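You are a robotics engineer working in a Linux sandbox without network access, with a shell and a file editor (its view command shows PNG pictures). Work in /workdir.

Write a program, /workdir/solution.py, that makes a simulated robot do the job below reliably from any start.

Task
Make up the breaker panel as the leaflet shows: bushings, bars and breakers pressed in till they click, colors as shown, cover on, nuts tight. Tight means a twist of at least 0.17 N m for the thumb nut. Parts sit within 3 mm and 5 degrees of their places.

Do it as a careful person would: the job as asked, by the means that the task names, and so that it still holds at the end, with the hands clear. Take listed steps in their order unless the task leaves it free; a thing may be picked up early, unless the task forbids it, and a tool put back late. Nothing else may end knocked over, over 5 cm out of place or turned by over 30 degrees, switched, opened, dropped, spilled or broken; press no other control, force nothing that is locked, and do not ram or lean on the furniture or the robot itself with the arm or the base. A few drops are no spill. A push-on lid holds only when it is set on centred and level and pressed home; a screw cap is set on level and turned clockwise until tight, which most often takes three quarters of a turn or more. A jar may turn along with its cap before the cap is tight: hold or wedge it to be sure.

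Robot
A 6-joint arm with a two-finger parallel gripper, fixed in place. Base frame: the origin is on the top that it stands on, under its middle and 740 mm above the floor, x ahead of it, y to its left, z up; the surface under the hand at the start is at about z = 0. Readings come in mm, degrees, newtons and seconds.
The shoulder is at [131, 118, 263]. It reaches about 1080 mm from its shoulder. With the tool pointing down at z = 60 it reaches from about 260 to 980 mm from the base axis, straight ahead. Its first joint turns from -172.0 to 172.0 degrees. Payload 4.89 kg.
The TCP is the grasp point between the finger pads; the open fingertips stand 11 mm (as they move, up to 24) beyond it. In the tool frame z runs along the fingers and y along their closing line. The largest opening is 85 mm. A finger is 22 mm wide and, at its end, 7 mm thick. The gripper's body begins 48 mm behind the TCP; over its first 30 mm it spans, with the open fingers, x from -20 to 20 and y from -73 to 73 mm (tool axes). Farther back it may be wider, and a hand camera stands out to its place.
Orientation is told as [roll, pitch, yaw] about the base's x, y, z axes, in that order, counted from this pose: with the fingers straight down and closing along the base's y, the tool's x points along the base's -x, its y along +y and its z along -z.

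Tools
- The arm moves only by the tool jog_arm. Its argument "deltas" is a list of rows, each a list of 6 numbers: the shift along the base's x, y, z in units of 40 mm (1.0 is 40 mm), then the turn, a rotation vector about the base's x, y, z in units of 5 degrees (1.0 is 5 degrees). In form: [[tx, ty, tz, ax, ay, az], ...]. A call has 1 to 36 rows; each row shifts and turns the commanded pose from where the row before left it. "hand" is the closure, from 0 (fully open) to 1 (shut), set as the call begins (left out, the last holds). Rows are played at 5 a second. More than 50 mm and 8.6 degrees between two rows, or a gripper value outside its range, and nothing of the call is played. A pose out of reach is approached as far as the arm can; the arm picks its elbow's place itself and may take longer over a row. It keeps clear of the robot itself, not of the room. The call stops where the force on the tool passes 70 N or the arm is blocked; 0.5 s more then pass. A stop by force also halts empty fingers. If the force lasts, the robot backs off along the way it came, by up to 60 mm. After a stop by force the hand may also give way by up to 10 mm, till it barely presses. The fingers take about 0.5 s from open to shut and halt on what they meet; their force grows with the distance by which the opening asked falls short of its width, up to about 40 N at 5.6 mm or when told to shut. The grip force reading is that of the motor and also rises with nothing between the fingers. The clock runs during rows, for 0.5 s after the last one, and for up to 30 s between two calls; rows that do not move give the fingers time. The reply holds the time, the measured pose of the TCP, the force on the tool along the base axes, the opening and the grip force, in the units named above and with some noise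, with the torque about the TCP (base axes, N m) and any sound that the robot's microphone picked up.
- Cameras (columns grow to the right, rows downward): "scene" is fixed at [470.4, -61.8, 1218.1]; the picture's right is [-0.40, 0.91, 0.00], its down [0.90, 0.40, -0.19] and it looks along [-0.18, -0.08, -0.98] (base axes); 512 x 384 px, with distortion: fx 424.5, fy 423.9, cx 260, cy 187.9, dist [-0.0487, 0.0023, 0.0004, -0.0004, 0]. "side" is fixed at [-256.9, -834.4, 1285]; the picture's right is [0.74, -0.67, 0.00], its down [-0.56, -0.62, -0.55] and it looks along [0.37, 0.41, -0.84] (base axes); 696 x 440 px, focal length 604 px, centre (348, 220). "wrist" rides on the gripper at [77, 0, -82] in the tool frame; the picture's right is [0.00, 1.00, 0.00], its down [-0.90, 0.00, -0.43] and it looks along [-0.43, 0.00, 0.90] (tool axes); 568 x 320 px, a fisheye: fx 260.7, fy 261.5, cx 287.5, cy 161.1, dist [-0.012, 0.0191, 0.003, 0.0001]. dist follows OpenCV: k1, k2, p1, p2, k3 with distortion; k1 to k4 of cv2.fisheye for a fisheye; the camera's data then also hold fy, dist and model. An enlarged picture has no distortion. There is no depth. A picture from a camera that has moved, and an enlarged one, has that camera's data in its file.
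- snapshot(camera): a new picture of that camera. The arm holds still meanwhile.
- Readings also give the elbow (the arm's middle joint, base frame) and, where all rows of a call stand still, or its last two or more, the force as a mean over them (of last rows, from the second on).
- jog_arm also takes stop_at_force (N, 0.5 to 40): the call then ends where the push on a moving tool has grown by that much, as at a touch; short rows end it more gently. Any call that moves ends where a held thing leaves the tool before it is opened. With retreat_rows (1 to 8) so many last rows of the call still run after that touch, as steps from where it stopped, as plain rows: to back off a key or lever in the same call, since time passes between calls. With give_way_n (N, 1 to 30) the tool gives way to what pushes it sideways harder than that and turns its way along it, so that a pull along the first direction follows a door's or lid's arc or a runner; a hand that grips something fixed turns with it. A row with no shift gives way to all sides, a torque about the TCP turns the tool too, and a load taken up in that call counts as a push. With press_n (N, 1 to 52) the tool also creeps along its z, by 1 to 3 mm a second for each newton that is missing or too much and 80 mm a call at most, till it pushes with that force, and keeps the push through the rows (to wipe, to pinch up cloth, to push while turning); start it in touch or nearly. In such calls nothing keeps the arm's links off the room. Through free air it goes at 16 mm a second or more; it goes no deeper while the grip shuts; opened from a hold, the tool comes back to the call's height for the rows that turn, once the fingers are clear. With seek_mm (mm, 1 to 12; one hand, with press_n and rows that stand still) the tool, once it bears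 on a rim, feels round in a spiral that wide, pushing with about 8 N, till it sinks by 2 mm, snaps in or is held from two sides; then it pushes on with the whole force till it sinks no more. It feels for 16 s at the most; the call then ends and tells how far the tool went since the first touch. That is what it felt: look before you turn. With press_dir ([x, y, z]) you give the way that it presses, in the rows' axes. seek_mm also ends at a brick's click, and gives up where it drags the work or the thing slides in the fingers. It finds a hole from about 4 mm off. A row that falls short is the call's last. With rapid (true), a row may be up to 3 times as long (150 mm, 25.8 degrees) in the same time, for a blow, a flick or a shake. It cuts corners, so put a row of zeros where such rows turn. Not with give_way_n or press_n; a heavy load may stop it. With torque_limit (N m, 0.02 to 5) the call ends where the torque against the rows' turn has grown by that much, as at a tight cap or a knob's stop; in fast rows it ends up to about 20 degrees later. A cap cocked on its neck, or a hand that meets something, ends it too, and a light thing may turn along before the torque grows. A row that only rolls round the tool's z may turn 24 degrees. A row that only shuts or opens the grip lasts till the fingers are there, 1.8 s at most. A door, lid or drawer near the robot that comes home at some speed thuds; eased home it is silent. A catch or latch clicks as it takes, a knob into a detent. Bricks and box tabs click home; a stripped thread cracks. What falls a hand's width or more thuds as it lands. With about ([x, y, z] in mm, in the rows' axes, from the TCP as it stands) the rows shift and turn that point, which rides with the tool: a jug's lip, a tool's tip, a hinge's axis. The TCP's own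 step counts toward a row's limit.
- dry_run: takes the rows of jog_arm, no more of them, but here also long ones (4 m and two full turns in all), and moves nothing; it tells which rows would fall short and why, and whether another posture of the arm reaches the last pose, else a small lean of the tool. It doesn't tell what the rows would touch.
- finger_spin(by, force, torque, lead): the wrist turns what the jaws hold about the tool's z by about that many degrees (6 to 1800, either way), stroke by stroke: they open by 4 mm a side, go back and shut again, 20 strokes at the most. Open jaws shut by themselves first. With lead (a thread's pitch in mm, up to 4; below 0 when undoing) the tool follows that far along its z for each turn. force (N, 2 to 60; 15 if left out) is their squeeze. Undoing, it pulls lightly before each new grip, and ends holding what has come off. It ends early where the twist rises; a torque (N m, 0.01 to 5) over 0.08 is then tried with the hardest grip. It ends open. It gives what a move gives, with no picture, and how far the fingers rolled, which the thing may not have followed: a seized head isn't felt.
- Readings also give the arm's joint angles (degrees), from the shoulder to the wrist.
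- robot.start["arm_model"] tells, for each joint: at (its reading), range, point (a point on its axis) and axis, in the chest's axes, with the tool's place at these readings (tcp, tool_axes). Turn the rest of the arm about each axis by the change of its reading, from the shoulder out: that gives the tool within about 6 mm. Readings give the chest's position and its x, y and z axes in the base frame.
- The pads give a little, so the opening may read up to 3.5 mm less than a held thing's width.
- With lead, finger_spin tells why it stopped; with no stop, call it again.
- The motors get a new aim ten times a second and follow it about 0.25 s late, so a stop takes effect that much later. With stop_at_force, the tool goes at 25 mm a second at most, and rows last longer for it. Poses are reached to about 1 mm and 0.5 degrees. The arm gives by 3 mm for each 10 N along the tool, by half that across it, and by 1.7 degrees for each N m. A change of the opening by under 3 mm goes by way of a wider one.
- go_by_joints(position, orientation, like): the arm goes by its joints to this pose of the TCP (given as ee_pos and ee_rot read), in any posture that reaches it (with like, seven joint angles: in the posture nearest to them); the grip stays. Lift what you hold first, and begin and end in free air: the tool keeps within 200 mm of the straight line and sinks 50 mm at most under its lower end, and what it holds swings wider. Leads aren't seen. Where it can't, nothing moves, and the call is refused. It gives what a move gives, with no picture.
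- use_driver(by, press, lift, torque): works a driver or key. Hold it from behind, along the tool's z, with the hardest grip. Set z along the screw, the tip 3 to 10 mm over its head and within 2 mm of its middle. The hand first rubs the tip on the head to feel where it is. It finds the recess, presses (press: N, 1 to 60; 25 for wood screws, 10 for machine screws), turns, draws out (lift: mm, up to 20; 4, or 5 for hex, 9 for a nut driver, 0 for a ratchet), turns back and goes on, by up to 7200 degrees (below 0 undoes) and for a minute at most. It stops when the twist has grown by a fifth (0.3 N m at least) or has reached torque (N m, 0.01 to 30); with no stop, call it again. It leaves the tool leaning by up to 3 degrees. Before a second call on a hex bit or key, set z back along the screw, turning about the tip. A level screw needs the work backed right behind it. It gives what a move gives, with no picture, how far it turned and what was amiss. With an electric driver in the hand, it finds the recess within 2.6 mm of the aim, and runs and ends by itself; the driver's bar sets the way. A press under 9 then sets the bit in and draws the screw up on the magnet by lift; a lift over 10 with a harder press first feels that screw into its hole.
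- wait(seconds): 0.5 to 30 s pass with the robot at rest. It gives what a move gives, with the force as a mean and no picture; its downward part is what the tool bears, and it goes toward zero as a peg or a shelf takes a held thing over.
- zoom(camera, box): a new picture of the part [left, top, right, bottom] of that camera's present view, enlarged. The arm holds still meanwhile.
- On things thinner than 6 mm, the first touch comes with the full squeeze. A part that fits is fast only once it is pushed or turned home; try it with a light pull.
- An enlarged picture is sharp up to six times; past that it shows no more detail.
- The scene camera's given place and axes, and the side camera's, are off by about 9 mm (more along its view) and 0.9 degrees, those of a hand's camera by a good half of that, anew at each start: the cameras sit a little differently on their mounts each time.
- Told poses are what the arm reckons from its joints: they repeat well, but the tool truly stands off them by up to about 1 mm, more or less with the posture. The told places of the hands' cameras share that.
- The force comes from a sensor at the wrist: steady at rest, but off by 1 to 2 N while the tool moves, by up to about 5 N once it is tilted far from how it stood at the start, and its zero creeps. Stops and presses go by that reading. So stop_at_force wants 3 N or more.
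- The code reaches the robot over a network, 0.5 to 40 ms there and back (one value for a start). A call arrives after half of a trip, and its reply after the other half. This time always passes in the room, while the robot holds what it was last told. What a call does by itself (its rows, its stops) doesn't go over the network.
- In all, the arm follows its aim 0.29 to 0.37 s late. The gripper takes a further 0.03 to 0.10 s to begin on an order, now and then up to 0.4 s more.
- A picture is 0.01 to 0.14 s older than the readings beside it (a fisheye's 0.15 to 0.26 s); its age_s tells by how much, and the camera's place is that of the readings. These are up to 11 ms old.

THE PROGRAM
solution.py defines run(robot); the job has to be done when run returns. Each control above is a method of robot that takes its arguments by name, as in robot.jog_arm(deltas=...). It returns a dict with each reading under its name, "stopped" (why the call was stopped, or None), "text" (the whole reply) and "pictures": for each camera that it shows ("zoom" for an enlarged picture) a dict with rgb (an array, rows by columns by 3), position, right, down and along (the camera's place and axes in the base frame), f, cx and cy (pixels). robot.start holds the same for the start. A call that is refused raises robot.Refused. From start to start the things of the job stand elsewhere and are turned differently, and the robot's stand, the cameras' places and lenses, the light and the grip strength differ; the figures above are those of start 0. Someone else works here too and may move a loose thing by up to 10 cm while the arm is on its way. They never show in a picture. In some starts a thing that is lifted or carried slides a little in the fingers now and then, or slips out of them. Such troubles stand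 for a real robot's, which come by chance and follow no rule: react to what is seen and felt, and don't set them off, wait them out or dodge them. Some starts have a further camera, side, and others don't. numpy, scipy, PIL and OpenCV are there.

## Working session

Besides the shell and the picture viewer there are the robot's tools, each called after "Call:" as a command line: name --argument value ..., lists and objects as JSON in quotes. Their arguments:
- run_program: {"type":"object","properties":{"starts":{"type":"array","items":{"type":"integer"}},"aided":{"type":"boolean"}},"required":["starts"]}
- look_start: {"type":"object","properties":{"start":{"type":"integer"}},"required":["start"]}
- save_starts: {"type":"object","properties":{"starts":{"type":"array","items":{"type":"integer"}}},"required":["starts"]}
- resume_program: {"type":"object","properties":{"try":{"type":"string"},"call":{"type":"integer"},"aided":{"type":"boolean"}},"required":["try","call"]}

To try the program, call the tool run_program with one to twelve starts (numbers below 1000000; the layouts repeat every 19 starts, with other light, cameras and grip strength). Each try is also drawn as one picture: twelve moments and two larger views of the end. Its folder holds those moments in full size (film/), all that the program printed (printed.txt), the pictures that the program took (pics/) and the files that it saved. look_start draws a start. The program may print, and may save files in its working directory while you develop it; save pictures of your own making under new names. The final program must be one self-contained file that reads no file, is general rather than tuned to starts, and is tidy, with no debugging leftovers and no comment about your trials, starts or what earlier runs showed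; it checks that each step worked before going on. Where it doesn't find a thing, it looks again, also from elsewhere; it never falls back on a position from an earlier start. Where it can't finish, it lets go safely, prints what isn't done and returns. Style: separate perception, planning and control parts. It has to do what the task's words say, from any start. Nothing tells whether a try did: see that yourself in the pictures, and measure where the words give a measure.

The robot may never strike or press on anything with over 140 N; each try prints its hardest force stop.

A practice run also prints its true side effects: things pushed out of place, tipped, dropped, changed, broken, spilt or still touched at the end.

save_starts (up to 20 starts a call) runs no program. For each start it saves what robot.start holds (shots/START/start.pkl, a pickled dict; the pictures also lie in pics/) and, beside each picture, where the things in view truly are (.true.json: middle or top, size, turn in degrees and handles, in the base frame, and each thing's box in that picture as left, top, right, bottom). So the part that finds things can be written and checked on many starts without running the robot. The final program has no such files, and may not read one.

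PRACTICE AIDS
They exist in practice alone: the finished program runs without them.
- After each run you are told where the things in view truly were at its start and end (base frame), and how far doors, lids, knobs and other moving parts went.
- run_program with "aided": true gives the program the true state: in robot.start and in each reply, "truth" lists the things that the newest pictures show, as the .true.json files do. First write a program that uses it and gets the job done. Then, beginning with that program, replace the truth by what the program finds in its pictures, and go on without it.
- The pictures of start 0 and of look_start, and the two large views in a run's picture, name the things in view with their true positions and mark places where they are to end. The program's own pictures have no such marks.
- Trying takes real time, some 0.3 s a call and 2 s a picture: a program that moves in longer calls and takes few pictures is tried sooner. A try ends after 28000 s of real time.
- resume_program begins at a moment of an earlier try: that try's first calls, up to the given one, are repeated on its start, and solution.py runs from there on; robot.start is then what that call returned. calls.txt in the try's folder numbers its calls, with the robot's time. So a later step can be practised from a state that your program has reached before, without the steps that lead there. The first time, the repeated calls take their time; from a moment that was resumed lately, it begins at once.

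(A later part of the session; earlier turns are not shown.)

```bash
cd /workdir; cat src/d_planning.py
```

```text
# ======================================================================================
# Planning
# ======================================================================================

SHOULDER = np.array([60.0, 0.0, 263.0])
UPPER_ARM, FOREARM, SIDE_STEP, WRIST, HAND = 425.0, 392.0, 134.0, 100.0, 242.0
JOINT_LIMITS = np.array([(-160, 160), (-50, 108), (15, 157.5), (-64, 270), (-165, 165), (-171, 171)], float)
MAST_FOOT, MAST_RADIUS = np.array([-80.0, -173.0]), 48.0
HOVER, CARRY_HEIGHT, STROKE, BAR_ROLL = 90.0, 110.0, 80.0, 8.0
WALK = np.linspace(0, 1, 6)[:, None]


def joints_for(pose, flipped):
    """The six joint angles for a pose of the tool, with the wrist flipped or not; None if out of range."""
    centre, sign = pose[:3, 3] - HAND * pose[:3, 2] - SHOULDER, -1 if flipped else 1
    radius = np.hypot(*centre[:2])
    if radius < SIDE_STEP + 20:
        return None
    pan = np.degrees(np.arctan2(centre[1], centre[0]) - np.arcsin(SIDE_STEP / radius))
    back = turn("z", -pan)[:3, :3]
    x_axis, y_axis, z_axis = (back @ pose[:3, :3]).T
    link = np.arctan2(sign * z_axis[0], sign * z_axis[2]) - np.pi / 2
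    along = np.array([np.sin(link), 0, np.cos(link)])
    out, _, up = back @ centre - WRIST * along
    cosine = (out ** 2 + up ** 2 - UPPER_ARM ** 2 - FOREARM ** 2) / (2 * UPPER_ARM * FOREARM)
    if abs(cosine) > 1:
        return None
    elbow = np.arccos(cosine)
    lift = np.arctan2(out, up) - np.arctan2(FOREARM * np.sin(elbow), UPPER_ARM + FOREARM * cosine)
    pitch = (np.degrees(lift + elbow - link) + 166) % 360 - 76
    joints = np.array([pan, np.degrees(lift), np.degrees(elbow), pitch, sign * np.degrees(np.arccos(z_axis[1])),
                       np.degrees(np.arctan2(along @ y_axis, -along @ x_axis))])
    return joints if np.all((joints >= JOINT_LIMITS[:, 0]) & (joints <= JOINT_LIMITS[:, 1])) else None


def posture(joints):
    """The tool's pose, and the arm's links from the base outward as rows of balls (x, y, z, radius)."""
    lift, elbow, pitch, swing, roll = np.radians(joints[1:])
    plane, side = turn("z", joints[0])[:3, :3], turn("z", joints[0])[:3, 1]

    def ray(angle):
        return plane @ [np.sin(angle), 0, np.cos(angle)]

    link = lift + elbow + np.pi / 2 - pitch
    bend = SHOULDER + UPPER_ARM * ray(lift)
    wrist = bend + FOREARM * ray(lift + elbow)
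    centre = wrist + SIDE_STEP * side + WRIST * ray(link)
    z_axis = np.cos(swing) * side + np.sin(swing) * ray(link + np.pi / 2)
    x_axis = -np.cos(roll) * ray(link) - np.sin(roll) * np.cross(z_axis, ray(link))
    pose = shift(*(centre + HAND * z_axis))
    pose[:3, :3] = np.c_[x_axis, np.cross(z_axis, x_axis), z_axis]
    middle = (bend + wrist) / 2 + 7 * side
    links = [(SHOULDER - 150 * UP, SHOULDER, 72), (SHOULDER, SHOULDER + 160 * side, 62),
             (SHOULDER + 138 * side, bend + 138 * side, 54), (bend + 27 * side, bend + 147 * side, 55),
             (bend + 7 * side, middle, 38), (middle, wrist + 7 * side, 38), (wrist - 13 * side, wrist + 127 * side, 40),
             (centre - 110 * ray(link), centre, 42), (centre - 25 * z_axis, centre + 80 * z_axis, 42)]
    return pose, np.array([np.c_[start + WALK * (end - start), np.full(len(WALK), radius)] for start, end, radius in links])


def solids(shape):
    """A shape's boxes, with each drum as three boxes turned against each other."""
    found = [(np.eye(4), *box) for box in shape.boxes]
    for (radius, bottom, top), angle in itertools.product(shape.drums, (0, 60, 120)):
        found.append((turn("z", angle), np.array([-radius, -0.58 * radius, bottom]), np.array([radius, 0.58 * radius, top])))
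    return found


@functools.lru_cache(maxsize=None)
def hand_points(opening):
    return np.vstack([gripper_shape(opening).points, CAMERA_HOUSING.points])


class Space:
    """Tells how far the arm, with its hand open so wide and what it holds, stays from the things around it."""

    def __init__(self, things, opening, load=None):
        boxes = [(inverse(pose @ place), low, high) for shape, pose in things for place, low, high in solids(shape)]
        self.frames, self.lows, self.highs = (np.array(column) for column in zip(*boxes))
        self.hand = hand_points(round(opening))
        if load is not None:
            self.hand = np.vstack([self.hand, apply(load.pose, load.kind.shape.points[::2])])

    def distances(self, points, chosen=slice(None)):
        frames = self.frames[chosen]
        local = points @ frames[:, :3, :3].transpose(0, 2, 1) + frames[:, None, :3, 3]
        outside = np.maximum(np.maximum(self.lows[chosen, None] - local, local - self.highs[chosen, None]), 0)
        return np.sqrt((outside ** 2).sum(2))

    def clearance(self, joints):
        if joints is None:
            return -1.0
        pose, links = posture(joints)
        hand, outer, inner = apply(pose, self.hand), links[3:].reshape(-1, 4), links[:7].reshape(-1, 4)
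        if (np.linalg.norm(outer[:, :2] - MAST_FOOT, axis=1) - outer[:, 3]).min() < MAST_RADIUS:
            return -1.0
        if (np.linalg.norm(hand[::9, None] - inner[:, :3], axis=2) - inner[:, 3]).min() < 15:
            return -1.0
        return float(min((self.distances(outer[:, :3]) - outer[:, 3]).min() - 8, self.hand_gap(pose)))

    def hand_gap(self, pose):
        hand = apply(pose, self.hand)
        return float(self.distances(hand, self.distances(hand[::25]).min(1) < 110).min(initial=60))

    def gap(self, pose, flipped):
        return self.clearance(joints_for(pose, flipped))

    def lifted(self, pose, height):
        """The pose, raised if need be till the hand and its load are wholly above a height."""
        return raised(pose, max(0.0, height - apply(pose, self.hand)[:, 2].min()))

    def route(self, start, goal, flipped):
        """Legs, each a list of poses, that lead up, across by the joints and down to the goal; None if there are none."""
        for margin, height in itertools.product((20, 8), (95, 110, 125, 155, 190, 230, 280, 340, 410)):
            ends = [self.lifted(pose, height) for pose in (start, goal)]
            first, last = (joints_for(pose, flipped) for pose in ends)
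            if first is None or last is None:
                continue
            count = int(max(apart(*ends)[0] / 22, np.abs(last - first).max() / 4)) + 2
            across = [self.lifted(posture(first + share * (last - first))[0], height) for share in np.linspace(0, 1, count)]
            upright = [raised(low, dz) for low, high in zip((start, goal), ends) for dz in np.arange(30, high[2, 3] - low[2, 3], 30)]
            margins = np.full(count, margin)
            margins[[0, -1]] = 3
            if all(self.gap(pose, flipped) >= least for pose, least in zip(across + upright, [*margins] + [3] * len(upright))):
                return [[ends[0]], across, [goal]]
        return None


def bearing(point):
    return float(np.degrees(np.arctan2(point[1] - SHOULDER[1], point[0] - SHOULDER[0])))


def hub(scene, flipped):
    """A pose over the panel at which the wrist has room to flip."""
    place = apply(scene.panel, [45, 0, 250])
    return shift(*place) @ turn("z", bearing(place) - 25 + 180 * flipped) @ TOOL_DOWN


def plan_route(scene, space, start, goal, flipped):
    """Legs that lead to a goal, by way of the hub if need be; None if there are none."""
    legs = space.route(start, goal, flipped)
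    if legs is None and scene.panel is not None:
        halves = [space.route(*ends, flipped) for ends in ((start, hub(scene, flipped)), (hub(scene, flipped), goal))]
        legs = sum(halves, []) if all(halves) else None
    return legs


def camera_station(target, distance, azimuth, slant):
    """The tool's pose at which the camera looks at a target, heading along the azimuth and slanted from straight down."""
    pose = turn("z", azimuth) @ turn("y", 25.4 - slant) @ TOOL_DOWN
    camera = pose @ CAMERA_IN_TOOL
    pose[:3, 3] = np.asarray(target) - distance * camera[:3, 2] - camera[:3, 3]
    return pose


def plan_stations(scene, target, distance, azimuth, slant):
    """Poses from which the camera sees a target, the nearest to the wished station first."""
    space = Space(scene.things(), 85)
    changes = itertools.product((0, 40, 90, 160, 240), (0, 20, -20, 45, -45, 90, -90, 135, -135), (0, 12, -12, 25, -25))
    for farther, around, steeper in sorted(changes, key=lambda change: change[0] + abs(change[1]) + 3 * abs(change[2])):
        station = camera_station(target, distance + farther, azimuth + around, slant + steeper)
        eye = (station @ CAMERA_IN_TOOL)[:3, 3]
        sight = [target + 0.35 * (eye - target), eye]
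        if space.gap(station, False) >= 25 and not any(hidden(shape, pose, *sight) for shape, pose in scene.fixtures()):
            yield station


def hidden(shape, pose, point, eye):
    return shape.hides(apply(inverse(pose), [point]), apply(inverse(pose), eye))[0]


def plan_search(scene, lead):
    """The points to look around for a lost part: where it was lost, the panel, and then the table from there outward."""
    spots = lattice(np.arange(0, 1000, 200), np.arange(-900, 901, 200), 0)
    spots = [spot for spot in spots if scene.within_ground(spot) > -130 and 230 < np.hypot(*(spot - SHOULDER)[:2]) < 850]
    spots += list(apply(scene.panel, [[0, 85, 0], [0, -85, 0]]))
    spots.sort(key=lambda spot: np.hypot(*(spot - lead)[:2]))
    return [np.r_[spot[:2], 30.0] for spot in [lead, *spots]]


def grip(kind, yaw, lean=0.0, along=0.0):
    """The tool's pose in a part's frame. It closes along y at yaw 0 and leans about its closing line."""
    height = kind.grip_height + 9 * abs(np.sin(np.radians(lean)))
    return (shift(kind.grip_offset, along, height) @ turn("z", yaw) @ turn("y", lean) @ TOOL_DOWN
            @ shift(z=-fingertip_reach(kind.grip_width)))


def tool_for(goal, held, kind, near):
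    """The tool's pose that brings a held part to a goal; of the equal ones, the nearest to a given pose."""
    angles = np.arange(0, 360, kind.period or 1)
    return min((goal @ turn("z", angle) @ inverse(held) for angle in angles), key=lambda pose: -np.trace(pose[:3, :3].T @ near[:3, :3]))


@dataclass(eq=False)
class Step:
    """A part's place in the panel's frame, and how the tool best stands when it brings the part there."""
    kind: Kind
    label: str
    place: np.ndarray
    yaw: float
    lean: float = 0.0
    done: bool = False

    def __str__(self):
        return f"{self.kind.name} {self.label}"


def list_steps(breakers):
    steps = [Step(FEEDER_BUSHING, "in hole 1", shift(*HOLES[0], FLOOR_Z - 7), -143, 22)]
    steps += [Step(CABLE_BUSHING, f"in hole {n + 1}", shift(*HOLES[n], FLOOR_Z - 7), 0) for n in (1, 2, 3)]
    steps += [Step(CABLE_BUSHING, "in hole 5", shift(*HOLES[4], FLOOR_Z - 7), -44, -25)]
    steps += [Step(kind, "in its seat", shift(*seat, FLOOR_Z), -90) for kind, seat in zip((NEUTRAL_BAR, GROUND_BAR), BAR_SEATS)]
    slot = 0
    for kind in breakers:
        steps.append(Step(kind, f"in slot {slot + 1}", shift(0, SLOT_Y[slot:slot + kind.slots].mean(), DECK_Z), -90))
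        slot += kind.slots
    steps.append(Step(COVER, "on the studs", shift(z=COVER_Z), -90))
    return steps + [Step(NUT, "on the left stud", shift(0, STUD_Y, NUT_Z), -55, 14),
                    Step(NUT, "on the right stud", shift(0, -STUD_Y, NUT_Z), -90)]


@dataclass
class Pinch:
    """A way to hold a part: the tool's pose in the part's frame as it closes and once the pads have squared the part."""
    grasp: np.ndarray
    hold: np.ndarray
    width: float
    opening: float


@dataclass
class Transfer:
    """How a part is moved: the pinch, the side that the wrist is on and the tool's pose at the goal."""
    part: Part
    pinch: Pinch
    flipped: bool
    place: np.ndarray = None

    @property
    def tool(self):
        return self.part.pose @ self.pinch.grasp

    def hover(self, scene):
        return Space(scene.fixtures(), self.pinch.opening).lifted(raised(backed(self.tool, 40), HOVER - 40), 95)

    def spaces(self, scene):
        things = scene.things(self.part)
        return Space(things, self.pinch.opening), Space(things, self.pinch.width, Part(self.part.kind, inverse(self.pinch.hold)))

    def can_take(self, scene):
        empty, loaded = self.spaces(scene)
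        ends = [(empty, self.hover(scene)), (loaded, drawn_clear(backed(self.tool, 30), loaded.hand))]
        return all(space.route(pose, hub(scene, self.flipped), self.flipped) for space, pose in ends)

    def can_bring(self, scene):
        empty, loaded = self.spaces(scene)
        return all(space.route(loaded.lifted(self.place, CARRY_HEIGHT), hub(scene, self.flipped), self.flipped) for space in (loaded, empty))


def drawn_clear(tool, hand):
    """The tool's pose moved ahead, if need be, till what it holds can rise past the robot's pedestal."""
    space = Space([(PEDESTAL, np.eye(4))], 0)
    for dx in (0, 20, 40, 60, 90):
        if all(space.distances(apply(shift(dx, 0, dz) @ tool, hand)).min() > 10 for dz in (20, 45, 70)):
            return shift(x=dx) @ tool
    return tool


def grasp_choices(step):
    """Triples of a cost, a grasp and the matching pose of the tool in the frame of the place."""
    kind = step.kind
    if kind.period == 0:
        return [(0, grip(kind, yaw, step.lean), grip(kind, step.yaw, step.lean)) for yaw in range(0, 360, 15)]
    leans = {"bar": (0, 10, -10, 20, -20), "breaker": (0, 7, -7, 14, -14, 20, -20)}.get(kind.family, (0,))
    alongs = (0, 15, -15, 30, -30) if kind.family == "bar" else (0,)
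    return [(0.5 * abs(lean) + 0.5 * abs(along) + 0.02 * abs(wrap(yaw + spin - step.yaw)),
             grip(kind, yaw, lean, along), turn("z", spin) @ grip(kind, yaw, lean, along))
            for yaw, lean, along, spin in itertools.product((90, -90), leans, alongs, range(0, 360, int(kind.period)))]


def plan_fit(scene, step, parts):
    """The easiest way to take one of some parts and bring it to its place in the panel, or None."""
    def gap(room, pose, side, depth):
        return min(room.gap(raised(pose, depth), side), room.gap(room.lifted(raised(pose, HOVER), 115), side))

    kind, goal, choices = step.kind, scene.panel @ step.place, []
    place_space = Space(scene.fixtures(), kind.grip_width)
    for part in parts:
        space = Space(scene.things(part, table=False), kind.grip_width + 18)
        for (cost, grasp, local), side in itertools.product(grasp_choices(step), (False, True)):
            start, end = joints_for(part.pose @ grasp, side), joints_for(goal @ local, side)
            if start is None or end is None or gap(place_space, goal @ local, side, 45) <= 0:
                continue
            room = gap(space, part.pose @ grasp, side, 0)
            if room > 1.5:
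                cost += 6 * side + 3 * max(0, 12 - room) + 0.01 * (abs(end[5] - start[5]) + apart(part.pose, goal)[0])
                choices.append((cost, Transfer(part, Pinch(grasp, grasp, kind.grip_width, kind.grip_width + 18), side, goal @ local)))
    choices.sort(key=lambda choice: choice[0])
    return next((transfer for _, transfer in choices[:30] if transfer.can_take(scene) and transfer.can_bring(scene)), None)


PAD = lattice(np.arange(-10, 11, 2), 0, np.arange(-29, 0, 2))


def yaw_of(closing):
    return float(np.degrees(np.arctan2(-closing[0], closing[1])))


def pinches(part):
    """Ways to pinch a part however it lies, with their costs."""
    kind = part.kind
    for (frame, half), sign, roll in itertools.product(kind.slabs, (-1, 1), (0, 15, -15, 30, -30)):
        closing, width = sign * (part.pose @ frame)[:3, 1], 2 * half[1]
        slope = np.degrees(np.arcsin(np.clip(closing[2], -1, 1)))
        if abs(slope + roll) > 42 or (roll and kind.period == 0):
            continue
        aims = lattice(*(np.linspace(3 - size, size - 3, min(7, int(size / 8) * 2 + 3)) if size > 5 else 0 for size in half * [1, 0, 1]))
        back, centre = shift(z=-fingertip_reach(width)), apply(inverse(frame), kind.bounds.mean(0))
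        for lean in range(-40, 61, 10):
            grasp, hold = (inverse(part.pose @ frame) @ turn("z", yaw_of(closing)) @ turn("x", angle) @ turn("y", lean) @ TOOL_DOWN
                           for angle in (slope + roll, slope))
            for aim, depth in itertools.product(aims, (3,) if len(aims) > 10 else (3, -1)):
                grasp[:3, 3], hold[:3, 3] = aim + depth * grasp[:3, 2], aim + depth * hold[:3, 2]
                contact = apply(hold, PAD)
                contact = contact[np.all(np.abs(contact) <= half, axis=1)]
                if len(contact) >= 9:
                    lever = np.linalg.norm((centre - contact.mean(0))[::2])
                    cost = 400 / len(contact) + 0.3 * lever + 0.8 * abs(roll) + 0.2 * abs(slope + roll) + (lean / 20) ** 2
                    yield cost, Pinch(frame @ grasp @ back, frame @ hold @ back, width, min(85, width + 14 + 0.3 * abs(roll)))


def free_spots(scene, part, count=4):
    """The roomiest places on the table for a part."""
    spots = lattice(np.arange(0, 900, 25), np.arange(-800, 800, 25), scene.table[2, 3])
    reach = np.linalg.norm((spots - SHOULDER)[:, :2], axis=1)
    spots = spots[(reach > 280) & (reach < 720) & (scene.within_ground(spots) > 0.6 * part.kind.radius)]
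    space = Space(scene.things(part, table=False), 0)
    room = np.min([space.distances(spots + z * UP).min(0) for z in (10, 80, 160)] + [scene.within_ground(spots) + 60], axis=0)
    room = np.minimum(room, 170) - 0.15 * np.abs(np.linalg.norm((spots - SHOULDER)[:, :2], axis=1) - 480)
    for _ in range(count):
        best = spots[room.argmax()]
        room[np.linalg.norm(spots - best, axis=1) < 110] = -1e3
        yield best


def placements(scene, part, pinch, up, flipped):
    """Poses in which a pinched part can be laid on the table with a direction of its own pointing up."""
    rest = resting(up)
    rest[2, 3] = -(part.kind.corners @ up).min()
    rest[:2, 3] = -apply(rest, part.kind.bounds.mean(0))[:2]
    arm_space = Space(scene.things(part), pinch.opening)
    part_space = Space(scene.things(part, table=False), pinch.opening, Part(part.kind, inverse(pinch.hold)))
    for spot, around in itertools.product(free_spots(scene, part), (0, 30, -30, 60, -60, 90, -90, 135, -135, 180)):
        goal = shift(*spot) @ turn("z", bearing(spot) + around + 180 * flipped - yaw_of((rest @ pinch.hold)[:3, 1])) @ rest
        tool = goal @ pinch.hold
        hand = apply(tool, part_space.hand)
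        if scene.within_ground(hand[hand[:, 2] < 140]).min() < -50:
            continue
        if part_space.hand_gap(tool) > 15 and all(arm_space.gap(backed(tool, dz), flipped) > 0.5 for dz in (0, 40, 90)):
            yield goal


def plan_relocation(scene, part, step):
    """A way to put a part on a free spot of the table: upright and fit to be taken for its step, or else a turn nearer to that."""
    kind, options = part.kind, []
    ranks, ups = (np.array(column) for column in zip(*kind.rests))
    floors = (kind.corners @ ups.T).min(0)
    hand = functools.lru_cache()(lambda width: np.vstack([gripper_shape(width).corners(), CAMERA_HOUSING.corners()]))
    for cost, pinch in pinches(part):
        heights = (apply(pinch.hold, hand(pinch.width)) @ ups.T).min(0) - floors
        leans = np.degrees(np.arccos(np.clip(-ups @ pinch.hold[:3, 2], -1, 1)))
        costs = 100 * ranks + (leans / 20) ** 2 + 60 * np.abs(ups @ pinch.hold[:3, 1]) + 1e3 * ((heights < 1.5) | (leans > 62))
        if costs.min() < 1e3:
            options.append((cost + costs.min(), pinch, ups[costs.argmin()]))
    space, refused = functools.lru_cache()(lambda opening: Space(scene.things(), opening)), set()
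    for _, pinch, up in sorted(options, key=lambda option: option[0]):
        tool, around = part.pose @ pinch.grasp, space(round(pinch.opening))
        way, attitude = [backed(tool, dz) for dz in (0, 12, 25, 40)], (*tool[:3, :3].round(1).ravel(), *up)
        if attitude in refused or not all(around.hand_gap(pose) > 1.5 for pose in way):
            continue
        refused.add(attitude)
        for transfer in (Transfer(part, pinch, side) for side in (False, True)):
            if not (around.gap(tool, transfer.flipped) > 0 and transfer.can_take(scene)):
                continue
            for goal in itertools.islice(placements(scene, part, pinch, up, transfer.flipped), 12):
                transfer.place = goal @ pinch.hold
                if transfer.can_bring(scene) and (up[2] < 1 or can_fit_from(scene, step, part, goal)):
                    return transfer
    return None


def plan_return(scene, load, tool, opening, flipped):
    """A pose of the tool at which its load stands on a free spot the way up that it is held; None if there is none."""
    hold, up = inverse(load.pose), max((up for _, up in load.kind.rests), key=lambda up: up @ (tool @ load.pose)[2, :3])
    loaded = Space(scene.things(), opening, load)
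    for goal in placements(scene, load, Pinch(hold, hold, opening, min(85, opening + 14)), up, flipped):
        if plan_route(scene, loaded, backed(tool, 30), loaded.lifted(goal @ hold, CARRY_HEIGHT), flipped):
            return goal @ hold
    return None


def can_fit_from(scene, step, part, pose):
    after = copy.copy(scene)
    after.loose = [other for other in scene.loose if other is not part]
    return plan_fit(after, step, [Part(part.kind, pose)]) is not None


def plan_strokes(scene, step, flipped):
    """The tool's pose at the start of each stroke on a nut, and the side that the wrist is on."""
    space, middle = Space(scene.fixtures(), 30), 16.0 * np.sign(step.place[1, 3])
    for side, yaw in itertools.product((flipped, not flipped), (-90, 90)):
        arc = [scene.panel @ step.place @ grip(NUT, yaw + middle + spin) for spin in np.linspace(STROKE / 2, -STROKE / 2, 7)]
        if all(space.gap(raised(pose, dz), side) > 0 for pose in arc for dz in (0, 30)):
            return arc[0], side
    raise Trouble("the hand can't turn the nut")
```

```bash
cd /workdir; cat src/e_control.py; cat harness.py build.py lg.py
```

```text
# ======================================================================================
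# Control
# ======================================================================================

class Trouble(Exception):
    """A move did not work out; it may be tried again."""


class Defeat(Exception):
    """The job can't be finished."""


STILL = [0.0] * 6
ROW_UNITS = np.array([40.0] * 3 + [5.0] * 3)


def rows_along(poses, pace):
    """Rows of at most `pace` mm along a chain of poses, with a gentle start and end."""
    lengths = [max(distance / pace, angle / 7.0, 1e-6) for distance, angle in map(apart, poses, poses[1:])]
    marks = np.r_[0, np.cumsum(lengths)]
    shares = np.ones(int(marks[-1]) + 2 if marks[-1] > 1 else 1)
    shares[[0, -1]] = 0.5
    stops = np.minimum(np.r_[0, np.cumsum(shares)] * marks[-1] / shares.sum(), marks[-1])
    chain = np.array(poses)
    places = np.array([np.interp(stops, marks, column) for column in chain[:, :3, 3].T]).T
    turns = Slerp(marks, Rotation.from_matrix(chain[:, :3, :3]))(stops)
    return (np.c_[np.diff(places, axis=0), (turns[1:] * turns[:-1].inv()).as_rotvec(degrees=True)] / ROW_UNITS).tolist()


def closure(opening):
    return float(np.clip(1 - opening / 85.5, 0, 1))


class Arm:
    """The robot's controls, in terms of poses. It keeps the last reading and notes the sounds."""

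    def __init__(self, robot):
        self.robot, self.reading, self.lens = robot, robot.start, Lens()
        self.fisheye = robot.start["pictures"]["wrist"]
        self.offsets, self.sounds = [], []
        self.load = None        # the part in the fingers, with its pose in the tool's frame
        self.load_width = 0.0

    @property
    def told_pose(self):
        return shift(*self.reading["ee_pos"]) @ turn("xyz", self.reading["ee_rot"]) @ TOOL_DOWN

    @property
    def offset(self):
        """By how much the camera's told places differ from the tool's; the pictures' frame is the one used."""
        return np.median(self.offsets, axis=0) if self.offsets else np.zeros(3)

    @property
    def pose(self):
        return shift(*self.offset) @ self.told_pose

    @property
    def opening(self):
        return self.reading["grip_width"]

    @property
    def flipped(self):
        return self.reading["joint angles"][5] < 0

    def call(self, control, **arguments):
        try:
            self.reading = getattr(self.robot, control)(**arguments)
        except self.robot.Refused as refusal:
            raise Trouble(f"{control} was refused: {refusal}")
        self.sounds += [line for line in self.reading["text"].splitlines() if line.startswith("heard")]
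        return self.reading["stopped"]

    def holds_load(self):
        return self.load is not None and self.opening > max(3.0, self.load_width - 4.0)

    def check_load(self):
        if self.load and not self.holds_load():
            raise Trouble(f"the {self.load.kind.name} slipped out of the fingers")

    def heard(self, *words):
        return any(word in sound for sound in self.sounds for word in words)

    def jog(self, rows, **options):
        """Play rows; returns why they were stopped, or None."""
        for start in range(0, len(rows), 36):
            stopped = self.call("jog_arm", deltas=rows[start:start + 36], **options)
            if stopped:
                return stopped
        return None

    def follow(self, legs, pace=45.0, **options):
        """Pass through free air along legs of poses, and check the arrival."""
        rows, here = [], self.pose
        for leg in legs:
            if max(apart(here, leg[-1])) > 0.2:
                rows += rows_along([here, *leg], pace) + [STILL]
                here = leg[-1]
        stopped = self.jog(rows or [STILL], **options)
        self.check_load()
        distance, angle = apart(self.pose, here)
        if stopped or distance > 6 or angle > 3:
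            raise Trouble(f"the arm fell short by {distance:.0f} mm ({stopped or 'out of reach'})")

    def move(self, goal, pace=45.0, **options):
        self.follow([[goal]], pace, **options)

    def rise(self, height, pace=30.0):
        self.move(raised(self.pose, height), pace)

    def settle(self, goal, tolerance=0.4):
        """Trim away what the joints' friction leaves of a move."""
        for _ in range(4):
            error = difference(self.pose, goal)
            if np.hypot(*error[:2]) < tolerance and abs(error[2]) < 1 and np.abs(error[3:]).max() < 0.5:
                break
            self.jog([(0.6 * error / ROW_UNITS).tolist()])

    def touch(self, goal, force, pace=4.0):
        """Move slowly toward a goal; true if something was touched on the way."""
        stopped = self.jog(rows_along([self.pose, goal], pace), stop_at_force=force)
        self.check_load()
        return bool(stopped)

    def press(self, force, seconds=1.0, **options):
        return self.jog([STILL] * round(5 * seconds), press_n=force, press_dir=[0, 0, -1], **options)

    def ease(self):
        """Take the push off what the hand presses on."""
        if self.reading["force"][2] > 3:
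            self.jog(rows_along([self.pose, raised(self.pose, 0.3 * self.reading["force"][2])], 10))

    def set_opening(self, opening):
        self.jog([STILL] * 2, hand=closure(opening))

    def flip(self, goal, joints):
        self.call("go_by_joints", position=(goal[:3, 3] - self.offset).tolist(), like=np.insert(joints, 2, 0).tolist(),
                  orientation=Rotation.from_matrix((goal @ TOOL_DOWN)[:3, :3]).as_euler("xyz", degrees=True).tolist())

    def picture(self, target, radius):
        """An enlarged view of the things within a radius of a point, taken with the arm at rest."""
        for _ in range(3):
            self.call("wait", seconds=0.5)
            local = apply(inverse(self.pose @ CAMERA_IN_TOOL), target)
            distance, size = np.linalg.norm(local), np.array(self.fisheye["rgb"].shape[1::-1])
            half = np.minimum(np.arctan(radius / distance) * self.fisheye["f"], size * [0.37, 0.5])
            middle = unit(local[:2]) * np.arccos(local[2] / distance) * self.fisheye["f"] + [self.fisheye["cx"], self.fisheye["cy"]]
            middle = np.clip(middle, half, size - half)
            reply = self.robot.zoom(camera="wrist", box=[int(edge) for edge in np.r_[middle - half, middle + half]])
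            view = View(reply["pictures"]["zoom"], self.lens, distance)
            drift = difference(self.told_pose @ CAMERA_IN_TOOL, view.told)
            self.offsets.append(drift[:3])
            if np.linalg.norm(drift[:3] - self.offset) < 0.7 and np.linalg.norm(drift[3:]) < 0.25:
                break
        view.screen(gripper_shape(self.opening), self.pose)
        return view


# ---------------------------------------------------------------- dev harness
import pickle, time, os, sys, traceback
np.set_printoptions(suppress=True, linewidth=200, precision=2)
LOG = open('log.txt', 'w')
def log(*a): LOG.write(' '.join(map(str, a)) + '\n'); LOG.flush()
def fmt(p): return f'{p[:3,3].round(2)} {Rotation.from_matrix(p[:3,:3]).as_euler("xyz",degrees=True).round(1)}'
class Spy:
    def __init__(s, r):
        s.r = r; s.start = r.start; s.Refused = r.Refused; s.n = STATE['call'] if STATE else 0; s.t0 = time.time()
        if STATE:
            s.start = dict(r.wait(seconds=0.5)); s.n += 1
            s.start['pictures'] = {'wrist': dict(pickle.loads(FISH), rgb=np.zeros((320, 568, 3)))}
        s.last = s.start
    def __getattr__(s, name):
        def f(**k):
            s.n += 1
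            who = '<'.join(fr.name for fr in traceback.extract_stack()[::-1][1:7] if fr.name not in ('call', 'jog', 'follow', 'run', '<module>', '<listcomp>'))
            try: r = getattr(s.r, name)(**k)
            except Exception as e: log(s.n, name, 'REFUSED', e); raise
            if r.get('truth'): s.last_truth = r['truth']['things'] if isinstance(r['truth'], dict) else r['truth']
            if name in ('zoom', 'snapshot'):
                if 'wrist' in s.start.get('pictures', {}) and not os.path.exists('fish.pkl'): pickle.dump({a: b for a, b in s.start['pictures']['wrist'].items() if a != 'rgb'}, open('fish.pkl', 'wb'))
                d = dict(r); d['last'] = {a: b for a, b in s.last.items() if a != 'pictures'}; d['who'] = who
                pickle.dump(d, open(f'z{s.n:04d}.pkl', 'wb')); log(s.n, name, who, k.get('box'))
            elif name != 'dry_run':
                s.last = r
                o = {a: (len(b) if a == 'deltas' else round(b, 2) if isinstance(b, float) else b) for a, b in k.items() if a not in ('press_dir', 'like', 'position', 'orientation')}
                x = [l for l in r['text'].split('\n') if not l.startswith(('joint', 'elbow', 'chest', 'ee_', 'time', 'force:', 'ft_', 'grip', 'mean force'))]
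                log(s.n, name[:3], who[:44], str(o).replace("'", ''), f"t{r['time']:.0f}", r['ee_pos'], r['ee_rot'], 'F', r.get('mean force', r['force']), 'M', r['ft_torque'], 'w', r['grip_width'], ' | '.join(x))
            return r
        return f
ALLK = {k.name: k for k in [COVER, NUT, FEEDER_BUSHING, CABLE_BUSHING, NEUTRAL_BAR, GROUND_BAR, *BREAKERS.values()]}
def save(job, name, **more):
    sc = job.scene; pl = lambda ps: [(p.kind.name, p.pose, p.score) for p in ps]
    d = dict(mount=job.arm.lens.mount, white=job.arm.lens.white, offsets=job.arm.offsets, panel=sc.panel, leaflet=sc.leaflet, ground=sc.ground,
             order=[s.kind.name for s in job.steps if s.kind.slots], done=[s.done for s in job.steps], call=job.arm.robot.n,
             loose=pl(sc.loose), fitted=pl(sc.fitted), lead=job.lead, load=job.arm.load and pl([job.arm.load]), load_width=job.arm.load_width, **more)
    pickle.dump(d, open(f'state_{name}.pkl', 'wb')); log('SAVED', name, 'at call', d['call'], 'real', round(time.time() - job.arm.robot.t0))
def restore(job, d):
    sc = job.scene; lp = lambda ps: [Part(ALLK[n], p, s) for n, p, s in ps]
    job.arm.lens.mount, job.arm.lens.white, job.arm.offsets, sc.panel, sc.leaflet, sc.ground, job.lead = (d[k] for k in ('mount', 'white', 'offsets', 'panel', 'leaflet', 'ground', 'lead'))
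    job.steps = list_steps([ALLK[n] for n in d['order']])
    for s, x in zip(job.steps, d['done']): s.done = x
    sc.loose, sc.fitted = lp(d['loose']), lp(d['fitted']); job.arm.load = d['load'] and lp(d['load'])[0]; job.arm.load_width = d['load_width']
def spy_on(owner, name, show):
    old = getattr(owner, name) if owner else globals()[name]
    def new(*a, **k):
        t = time.process_time(); r = old(*a, **k); log('  ', name.upper(), show(r, *a), f'{time.process_time() - t:.1f}s'); return r
    setattr(owner, name, new) if owner else globals().__setitem__(name, new)
def fpart(p): return p and f'{p.kind.name} {p.middle.round(1)} up {p.pose[2, :3].round(2)} h {heading(p.pose):.0f} s {p.score:.2f}'
spy_on(None, 'find_in_hand', lambda r, v, kind, tool, held: (kind.name, None if r is None else difference(held, r).round(1).tolist()))
spy_on(None, 'nut_height', lambda r, *a: r)
spy_on(None, 'find_panel', lambda r, *a: round(r[0], 2))
spy_on(None, 'find_leaflet', lambda r, *a: round(r[0], 2))
spy_on(None, 'find_parts', lambda r, *a: [fpart(p) for p in r] if len(r) < 5 else (len(r), sorted(round(p.score, 2) for p in r)[:4]))
spy_on(None, 'plan_relocation', lambda r, sc, part, st: (fpart(part), r and (r.pinch.width, r.flipped, fmt(r.tool @ TOOL_DOWN), fmt(r.place @ TOOL_DOWN), (r.place @ inverse(r.pinch.hold))[2, :3].round(2))))
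spy_on(Scout, 'inspect', lambda r, s, p: fpart(p))
_print = print
def print(*a): _print(*a); log('PRINT', *a)
"""build.py            -> final solution.py
   build.py exp.py [state.pkl] -> dev solution.py"""
import sys,glob,pickle,base64
s=''.join(open(f).read() for f in sorted(glob.glob('/workdir/src/[a-g]_*.py')))
if len(sys.argv)>1:
    s+=open('/workdir/harness.py').read()
    if len(sys.argv)>2: s+='STATE = pickle.loads(%r)\n'%open(glob.glob(sys.argv[2])[0],'rb').read(); print('resume at',pickle.load(open(glob.glob(sys.argv[2])[0],'rb'))['call'])
    else: s+='STATE = None\n'
    s+='FISH = %r\n'%open('/workdir/runs/013_start7/fish.pkl','rb').read()
    s+=open(sys.argv[1]).read()
    s+='''
_run = run
def run(robot):
    try: _run(robot)
    except Exception as e: log(traceback.format_exc()); _print('EXC', repr(e)[:150], [(f.name, f.lineno) for f in traceback.extract_tb(e.__traceback__)[-3:]])
'''
compile(s,'solution.py','exec'); open('/workdir/solution.py','w').write(s)
import sys,re,glob
run,a,b=sys.argv[1],int(sys.argv[2]),int(sys.argv[3]); n=0
for l in open(glob.glob(f'/workdir/runs/{run}/log.txt')[0]):
    m=re.match(r'(\d+) ',l)
    if m: n=int(m[1])
    if not a<=n<=b or re.match(r'\d+ (wai picture|zoom)',l): continue
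    l=re.sub(r'stops so far[^|]*N( \| )?','',l.strip()); l=re.sub(r'; the commanded pose[^|]*','',l); l=l.replace('the force on the tool changed by as much as was asked','touch').replace('stopped in ','')
    l=re.sub(r'^(\d+) jog ','\\1 ',l); l=re.sub(r'^(\d+ \w+(<\w+)?)<\S*','\\1',l); l=l.replace(', ',',').replace('deltas: ','n').replace('stop_at_force: ','sf')
    if len(sys.argv)<5: l=re.sub(r' M \[[^]]*\]','',l)
    print(re.sub(r' +',' ',l)[:230])
```

```bash
cd /workdir; cat src/f_job.py
```

```text
# ======================================================================================
# The job
# ======================================================================================

SURVEY_STATIONS = [(340, -75), (590, -80), (590, -56), (340, -33), (590, -32), (590, -8), (590, 16), (360, 35)]
CALIBRATION_STATIONS = [(-70, 250, -90, 25), (70, 250, -90, 25), (70, 260, 0, 0), (-70, 260, 0, 15),
                        (-40, 270, 70, 25), (-20, 370, -45, 0)]
SEARCH_STATIONS = [(0, 3), (-70, 28), (70, 28), (0, -20)]
SEARCH_REACH, MOVES_PER_STEP = 150.0, 14


class Rover:
    """Takes the hand and its camera about the scene, and picks things up and puts them down."""

    def __init__(self, arm, scene):
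        self.arm, self.scene = arm, scene

    def space(self, opening=0.0):
        return Space(self.scene.things(), max(self.arm.opening, opening), self.arm.load)

    def travel(self, goal, flipped=False, opening=None):
        arm, scene = self.arm, self.scene
        if flipped != arm.flipped:
            self.travel(hub(scene, arm.flipped), arm.flipped)
            arm.flip(hub(scene, flipped), joints_for(hub(scene, flipped), flipped))
        legs = plan_route(scene, self.space(opening or 0), arm.pose, goal, flipped)
        if legs is None:
            raise Trouble("no clear way for the arm")
        arm.follow(legs, 32.0 if arm.load else 45.0, **({} if opening is None else {"hand": closure(opening)}))

    def picture(self, target, radius):
        view = self.arm.picture(target, radius)
        view.screen(PEDESTAL, np.eye(4))
        return view

    def look(self, target, radius, distance, azimuth, slant):
        """A view of a point from the wished station, or from the nearest one that the arm can get to."""
        start = hub(self.scene, False) if self.arm.flipped else self.arm.pose
        for station in itertools.islice(plan_stations(self.scene, target, distance, azimuth, slant), 10):
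            if plan_route(self.scene, self.space(85), start, station, False):
                self.travel(station, False, 85)
                return self.picture(target, radius)
        raise Trouble("no station to look from")

    def lower(self, tool):
        """Come down to a pose, minding what is in the way."""
        arm = self.arm
        over = backed(tool, min(40, arm.pose[2, 3] - tool[2, 3]))
        arm.move(raised(over, arm.pose[2, 3] - over[2, 3]))
        if any(arm.touch(pose, 7) for pose in ([over] if abs(tool[2, 1]) > 0.05 else []) + [tool]):
            raise Trouble("the hand met something on its way down")
        arm.settle(tool)

    def grasp(self, transfer):
        """Close the fingers on a part from over it."""
        arm, part, pinch = self.arm, transfer.part, transfer.pinch
        self.lower(transfer.tool)
        arm.set_opening(0)
        if part.kind.family == "bar" and pinch.width == part.kind.grip_width and self.scene.stands(part) and arm.opening > 6:
            arm.set_opening(pinch.width + 3.5)
            arm.touch(raised(transfer.tool, -6), 4, pace=1.5)
            arm.set_opening(0)
        if not max(4, pinch.width - 4.5) < arm.opening < pinch.opening - 6:
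            raise Trouble(f"the fingers missed the {part.kind.name}")
        held = inverse(arm.pose) @ transfer.tool @ inverse(pinch.hold)
        held[1, 3] -= apply(held, pinch.hold[:3, 3])[1]
        self.scene.loose.remove(part)
        arm.load, arm.load_width = Part(part.kind, held), min(arm.opening, pinch.width)

    def carry(self, tool):
        """Lift the load clear and bring it over a pose of the tool."""
        arm, space = self.arm, self.space()
        lifted = backed(arm.pose, 30)
        clear = drawn_clear(lifted, space.hand)
        if arm.touch(lifted, 30):
            raise Trouble(f"the {arm.load.kind.name} is caught on something")
        if apart(lifted, clear)[0] > 1:
            arm.move(clear, 15)
        self.travel(space.lifted(tool, CARRY_HEIGHT), arm.flipped)

    def let_go(self, opening):
        arm = self.arm
        arm.ease()
        arm.load = None
        arm.set_opening(opening)
        way = [backed(arm.pose, 30)] if abs(arm.pose[2, 1]) > 0.05 else []
        if any(arm.touch(pose, 12) for pose in way) or arm.touch(self.space().lifted(raised(arm.pose, 20), 105), 12):
            raise Trouble("the hand caught on something on its way up")

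    def set_down(self, tool):
        """Put the load on the table, feeling for it."""
        arm = self.arm
        self.carry(tool)
        arm.settle(raised(tool, arm.pose[2, 3] - tool[2, 3]))
        lowest = self.scene.table[2, 3] + 0.5 - apply(tool, hand_points(round(arm.opening)))[:, 2].min()
        if not arm.touch(raised(tool, 14), 6):
            arm.touch(raised(tool, max(lowest, -25)), 4, pace=1.2)
        self.let_go(arm.opening + 14)


class Scout:
    """Finds out what stands where."""

    def __init__(self, rover):
        self.rover, self.scene, self.lens = rover, rover.scene, rover.arm.lens

    def survey(self, round_):
        stations = [(radius + 35 * round_, azimuth + 9 * round_ * (-1) ** round_) for radius, azimuth in SURVEY_STATIONS]
        return [self.rover.look(apply(shift(*SHOULDER[:2]) @ turn("z", azimuth), [radius, 0, 0]), 260, 520, azimuth, 3)
                for radius, azimuth in stations]

    def find_fixtures(self):
        """Find the panel and the leaflet roughly; returns the views of the table."""
        for round_ in range(3):
            views = self.survey(round_)
            self.lens.balance(views)
            panel_score, panel = find_panel(views)
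            leaflet_score, leaflet = find_leaflet(views, panel)
            if panel_score > 0.6 and leaflet_score > 0.25:
                self.scene.panel, self.scene.leaflet = panel, leaflet
                return views
        raise Trouble("the panel or the leaflet can't be found")

    def calibrate_on_panel(self):
        scene, views = self.scene, []
        for round_ in range(3):
            views += [self.rover.look(apply(scene.panel, [-10, y, DECK_Z]), 130, distance + 20 * round_,
                                      heading(scene.panel) + azimuth + 12 * round_, slant)
                      for y, distance, azimuth, slant in CALIBRATION_STATIONS]
            panel = calibrate(views, self.lens, scene.panel)
            if panel is not None:
                scene.panel = panel
                return
            self.lens.mount = np.eye(4)
        raise Trouble("the views of the panel don't agree")

    def read_order(self, views):
        """The breakers that the leaflet shows, from slot 1 on."""
        scene = self.scene
        score, leaflet = find_leaflet(views, scene.panel)
        scene.leaflet = leaflet if score > 0.25 else scene.leaflet
        for distance, around, slant in ((280, 0, 35), (320, 20, 42), (320, -20, 28), (380, 0, 45)):
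            view = self.rover.look(apply(scene.leaflet, LEAFLET_VIEW_MIDDLE), 85, distance, heading(scene.leaflet) + around, slant)
            reading = read_leaflet(view, scene.leaflet)
            if reading is not None:
                scene.leaflet, order = reading
                return order
        raise Trouble("the leaflet can't be read")

    def take_stock(self, views, wanted):
        scene = self.scene
        for view in views:
            view.screen(PANEL, scene.panel)
            view.screen(LEAFLET, scene.leaflet)
        scene.loose = find_parts(views, wanted, scene.table, scene.panel[:3, 3], 620)
        corners = [apply(part.pose, part.kind.corners) for part in scene.loose] + [apply(scene.panel, PANEL.corners())]
        scene.ground = ConvexHull(np.vstack(corners)[:, :2]).equations

    def inspect(self, part):
        """Look at a standing part from where the hand is, and make sure that it lies about where it was thought to."""
        view = self.rover.picture(part.middle, part.kind.radius + 30)
        seen = refit(view, part.kind, part.pose)
        if seen.score < 0.6:
            seen = max([seen] + find_parts([view], [part.kind], self.scene.table, part.middle, 25), key=lambda one: one.score)
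        if seen.score < 0.45:
            self.scene.loose.remove(part)
            raise Trouble(f"the {part.kind.name} is no longer where it was")
        spin = wrap(heading(seen.pose) - heading(part.pose))
        spin = (spin + part.kind.period / 2) % part.kind.period - part.kind.period / 2 if part.kind.period else 0
        before, part.pose = part.pose, shift(*seen.pose[:3, 3]) @ turn("z", heading(part.pose) + spin)
        if apart(before, part.pose)[0] > 12 or abs(spin) > 10:
            raise Trouble(f"the {part.kind.name} has been moved")

    def look_in_hand(self, guess):
        """The load's pose in the tool's frame, as the camera sees it."""
        arm, kind = self.rover.arm, self.rover.arm.load.kind
        middle = apply(arm.pose @ guess, [kind.grip_offset, 0, kind.bounds[1, 2] / 2])
        view = arm.picture(middle, min(kind.radius, 100 if kind is COVER else 60) + 18)
        arm.check_load()
        seen = find_in_hand(view, kind, arm.pose, guess)
        if seen is None:
            raise Trouble(f"the {kind.name} sits askew in the fingers")
        return seen

    def search_around(self, middle, wanted):
        """Check the parts near a point, and look there for the wanted ones that are not accounted for."""
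        scene = self.scene
        views = [self.rover.look(middle, SEARCH_REACH + 40, 340, bearing(middle) + around, slant) for around, slant in SEARCH_STATIONS]
        for view in views:
            view.screen(PANEL, scene.panel)
            view.screen(LEAFLET, scene.leaflet)
        for part in [part for part in scene.loose if np.hypot(*(part.middle - middle)[:2]) < SEARCH_REACH]:
            view = clearest(views, part.middle)
            seen = refit(view, part.kind, part.pose) if scene.stands(part) else None
            if seen is None or (seen.score < 0.45 and view.sees(apply(part.pose, part.kind.corners)).mean() > 0.7):
                scene.loose.remove(part)
        scene.loose += find_parts(views[:1], missing(scene, wanted), scene.table, middle, SEARCH_REACH, scene.loose)

    def account_for(self, wanted, lead):
        """Search till every wanted part is known."""
        for middle in plan_search(self.scene, lead):
            if not missing(self.scene, wanted):
                return
            try:
                self.search_around(middle, wanted)
            except Trouble as trouble:
                print(f"searching: {trouble}")
        if missing(self.scene, wanted):
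            raise Defeat(f"the {missing(self.scene, wanted)[0].name} can't be found")


def missing(scene, wanted):
    return list((Counter(wanted) - Counter(part.kind for part in scene.loose)).elements())


class Fitter:
    """Puts the held part into its place, each family in its own way. `tool` is the pose that has it seated."""

    def __init__(self, rover):
        self.rover, self.arm, self.scene = rover, rover.arm, rover.scene

    def height_over(self, tool):
        return self.arm.pose[2, 3] - tool[2, 3]

    def click_in(self, tool):
        """Press what is under the hand home, and make sure that it clicks."""
        arm = self.arm
        arm.touch(raised(tool, -5), 12, pace=2.5)
        for seek in (2.5, 4.0):
            if not arm.heard("snap"):
                arm.press(18, **({"seek_mm": seek} if self.height_over(tool) > 2.5 else {}))
                arm.check_load()
        if not arm.heard("snap"):
            raise Trouble("it didn't click")

    def fit_bushing(self, step, tool):
        self.rover.lower(raised(tool, 11))
        self.click_in(tool)
        self.rover.let_go(step.kind.grip_width + 7)

    def fit_bar(self, step, tool):
        """The wall keeps the holding hand from going all the way down: it leans, lets the bar drop in and then presses on it."""
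        arm, goal = self.arm, self.scene.panel @ step.place
        tool = goal @ turn("y", BAR_ROLL) @ inverse(goal) @ tool
        self.rover.lower(raised(tool, 12))
        arm.touch(raised(tool, 5), 4, pace=1.5)
        arm.load = None
        arm.set_opening(step.kind.grip_width + 4.5)
        tool[:3, 3] = apply(goal, [0, 0, 22]) - fingertip_reach(0) * tool[:3, 2]
        arm.move(backed(tool, 14), 10)
        arm.set_opening(0)
        if not arm.heard("snap"):
            self.click_in(tool)
        self.rover.let_go(7)

    def fit_breaker(self, step, tool):
        """It comes down a little aside, to clear its neighbour."""
        self.rover.lower(raised(shift(*self.scene.panel[:3, 1] * -2) @ tool, 24))
        self.arm.move(raised(tool, 22), 3)
        self.arm.settle(raised(tool, 22))
        self.click_in(tool)
        self.rover.let_go(step.kind.grip_width + 10)

    def slip_over_studs(self, tool, slack, force):
        """Lower what is held till it is within some slack of its place, feeling round for the studs if it stops short."""
        self.rover.lower(raised(tool, 21))
        self.arm.touch(raised(tool, -3), force, pace=2.0)
        for seek in (3.0, 6.0):
            if self.height_over(tool) > slack:
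                self.arm.press(force, seek_mm=seek)
                self.arm.check_load()
        if self.height_over(tool) > slack:
            raise Trouble("it doesn't go onto the stud")

    def fit_cover(self, step, tool):
        self.slip_over_studs(tool, 3.5, 13)
        self.rover.let_go(step.kind.grip_width + 7)

    def fit_nut(self, step, tool):
        self.slip_over_studs(tool, 8.5, 5)
        self.rover.let_go(step.kind.grip_width + 7)
        self.tighten(step)

    def nut_height(self, seat):
        height = nut_height(self.arm.picture(apply(seat, [0, 0, 10]), 28), seat)
        if height is None:
            raise Trouble("the nut isn't on its stud")
        return height

    def tighten(self, step):
        """Run a nut down in light strokes that keep clear of the toggles, and then twist it tight."""
        arm, seat = self.arm, self.scene.panel @ step.place
        start, flipped = plan_strokes(self.scene, step, arm.flipped)
        self.rover.travel(raised(start, 30), flipped, 30)
        self.rover.lower(start)
        for _ in range(4):
            height = self.nut_height(seat)
            if height < 0.6:
                break
            for _ in range(int(360 * (height - 0.2) / STROKE)):
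                arm.jog([STILL] * 2 + [[0, 0, 0, 0, 0, -STROKE / 20]] * 4, hand=closure(NUT.grip_width - 2))
                back = difference(arm.pose, start) / ROW_UNITS * [0.2, 0.2, 0.2, 0, 0, 0.25]
                arm.jog([STILL] * 2 + [back.tolist()] * 4, hand=closure(29.5))
        for torque in [0.27] * 6 + [0.22] * 3:
            arm.move(start)
            arm.call("finger_spin", by=STROKE - 5, lead=1.0, torque=torque)
            if "rose to the torque" in arm.reading["text"]:
                break
        else:
            raise Trouble("the nut doesn't get tight")
        arm.move(start)
        if self.nut_height(seat) > 1.5:
            raise Trouble("the nut is tight but not down on the cover")
        arm.rise(30)


class Job:
    """The steps in their order, each tried again from what is seen if it goes wrong."""

    def __init__(self, robot):
        self.arm, self.scene, self.steps = Arm(robot), Scene(), []
        self.rover = Rover(self.arm, self.scene)
        self.scout, self.fitter = Scout(self.rover), Fitter(self.rover)
        self.lead = None        # where a part was last known to be

    @property
    def wanted(self):
        return [step.kind for step in self.steps if not step.done]

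    def prepare(self):
        self.arm.move(raised(self.arm.pose, max(0, 400 - self.arm.pose[2, 3])))
        views = self.scout.find_fixtures()
        self.scout.calibrate_on_panel()
        self.steps = list_steps(self.scout.read_order(views))
        self.scout.take_stock(views, self.wanted)
        self.lead = apply(self.scene.panel, [0, -300, 0])

    def pick(self, transfer):
        self.lead = transfer.part.middle
        self.rover.travel(transfer.hover(self.scene), transfer.flipped, transfer.pinch.opening)
        if self.scene.stands(transfer.part):
            self.scout.inspect(transfer.part)
        try:
            self.rover.grasp(transfer)
        except Trouble:
            self.scene.loose.remove(transfer.part)
            raise

    def fit(self, step, transfer):
        """Take a part, bring it to its place and fit it, allowing for what it slides in the fingers on the way."""
        arm, goal = self.arm, self.scene.panel @ step.place
        self.pick(transfer)
        held = arm.load.pose
        first = self.scout.look_in_hand(held)
        if np.any(np.greater(apart(held, first), (5.5, 6))):
            held = first
        self.rover.carry(tool_for(goal, held, step.kind, transfer.place))
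        second = self.scout.look_in_hand(first)
        if np.any(np.greater(apart(first, second), (1.0, 1.5))):
            held = second @ inverse(first) @ held
        arm.load.pose = held
        arm.sounds.clear()
        getattr(self.fitter, "fit_" + step.kind.family)(step, tool_for(goal, held, step.kind, transfer.place))
        self.scene.fitted.append(Part(step.kind, goal))
        step.done = True

    def relocate(self, parts, step):
        for part in parts:
            transfer = plan_relocation(self.scene, part, step)
            if transfer:
                self.pick(transfer)
                self.rover.set_down(transfer.place)
                self.lead = apply(transfer.place @ inverse(transfer.pinch.hold), part.kind.bounds.mean(0))
                return
        raise Defeat(f"the {parts[0].kind.name} can't be got hold of")

    def advance(self, step):
        """Make one move toward a step: right a part that has tumbled, or fit one, or lay it where it can be taken."""
        scene = self.scene
        self.scout.account_for(self.wanted, self.lead)
        tumbled = [part for part in scene.loose if not scene.stands(part)]
        if tumbled:
            return self.relocate(tumbled, next(one for one in self.steps if one.kind is tumbled[0].kind and not one.done))
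        parts = [part for part in scene.loose if part.kind is step.kind]
        transfer = plan_fit(scene, step, parts)
        return self.fit(step, transfer) if transfer else self.relocate(parts, step)

    def free_hand(self):
        """After trouble: put down what is still held, and get the hand up into the clear."""
        arm = self.arm
        self.lead = apply(arm.pose, [0, 0, 20])
        if arm.holds_load():
            transfer = plan_return(self.scene, arm.load, arm.pose, arm.opening, arm.flipped)
            if transfer is not None:
                self.rover.set_down(transfer)
                self.lead = apply(transfer, [0, 0, 20])
                return
        self.rover.let_go(min(85, arm.opening + 6))

    def complete(self, step):
        for _ in range(MOVES_PER_STEP):
            try:
                self.advance(step)
            except Trouble as trouble:
                print(f"{step}: {trouble}")
                self.recover()
            if step.done:
                return
        raise Defeat(f"the {step} doesn't work out")

    def recover(self):
        for _ in range(3):
            try:
                return self.free_hand()
            except Trouble as trouble:
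                print(f"freeing the hand: {trouble}")
        return None


def run(robot):
    job = Job(robot)
    try:
        job.prepare()
        for step in job.steps:
            job.complete(step)
    except (Trouble, Defeat) as trouble:
        print(f"stopped: {trouble}")
    undone = [str(step) for step in job.steps if not step.done]
    print("The panel is made up." if job.steps and not undone else "Not done: " + ("; ".join(undone) or "everything"))
    job.recover()
```

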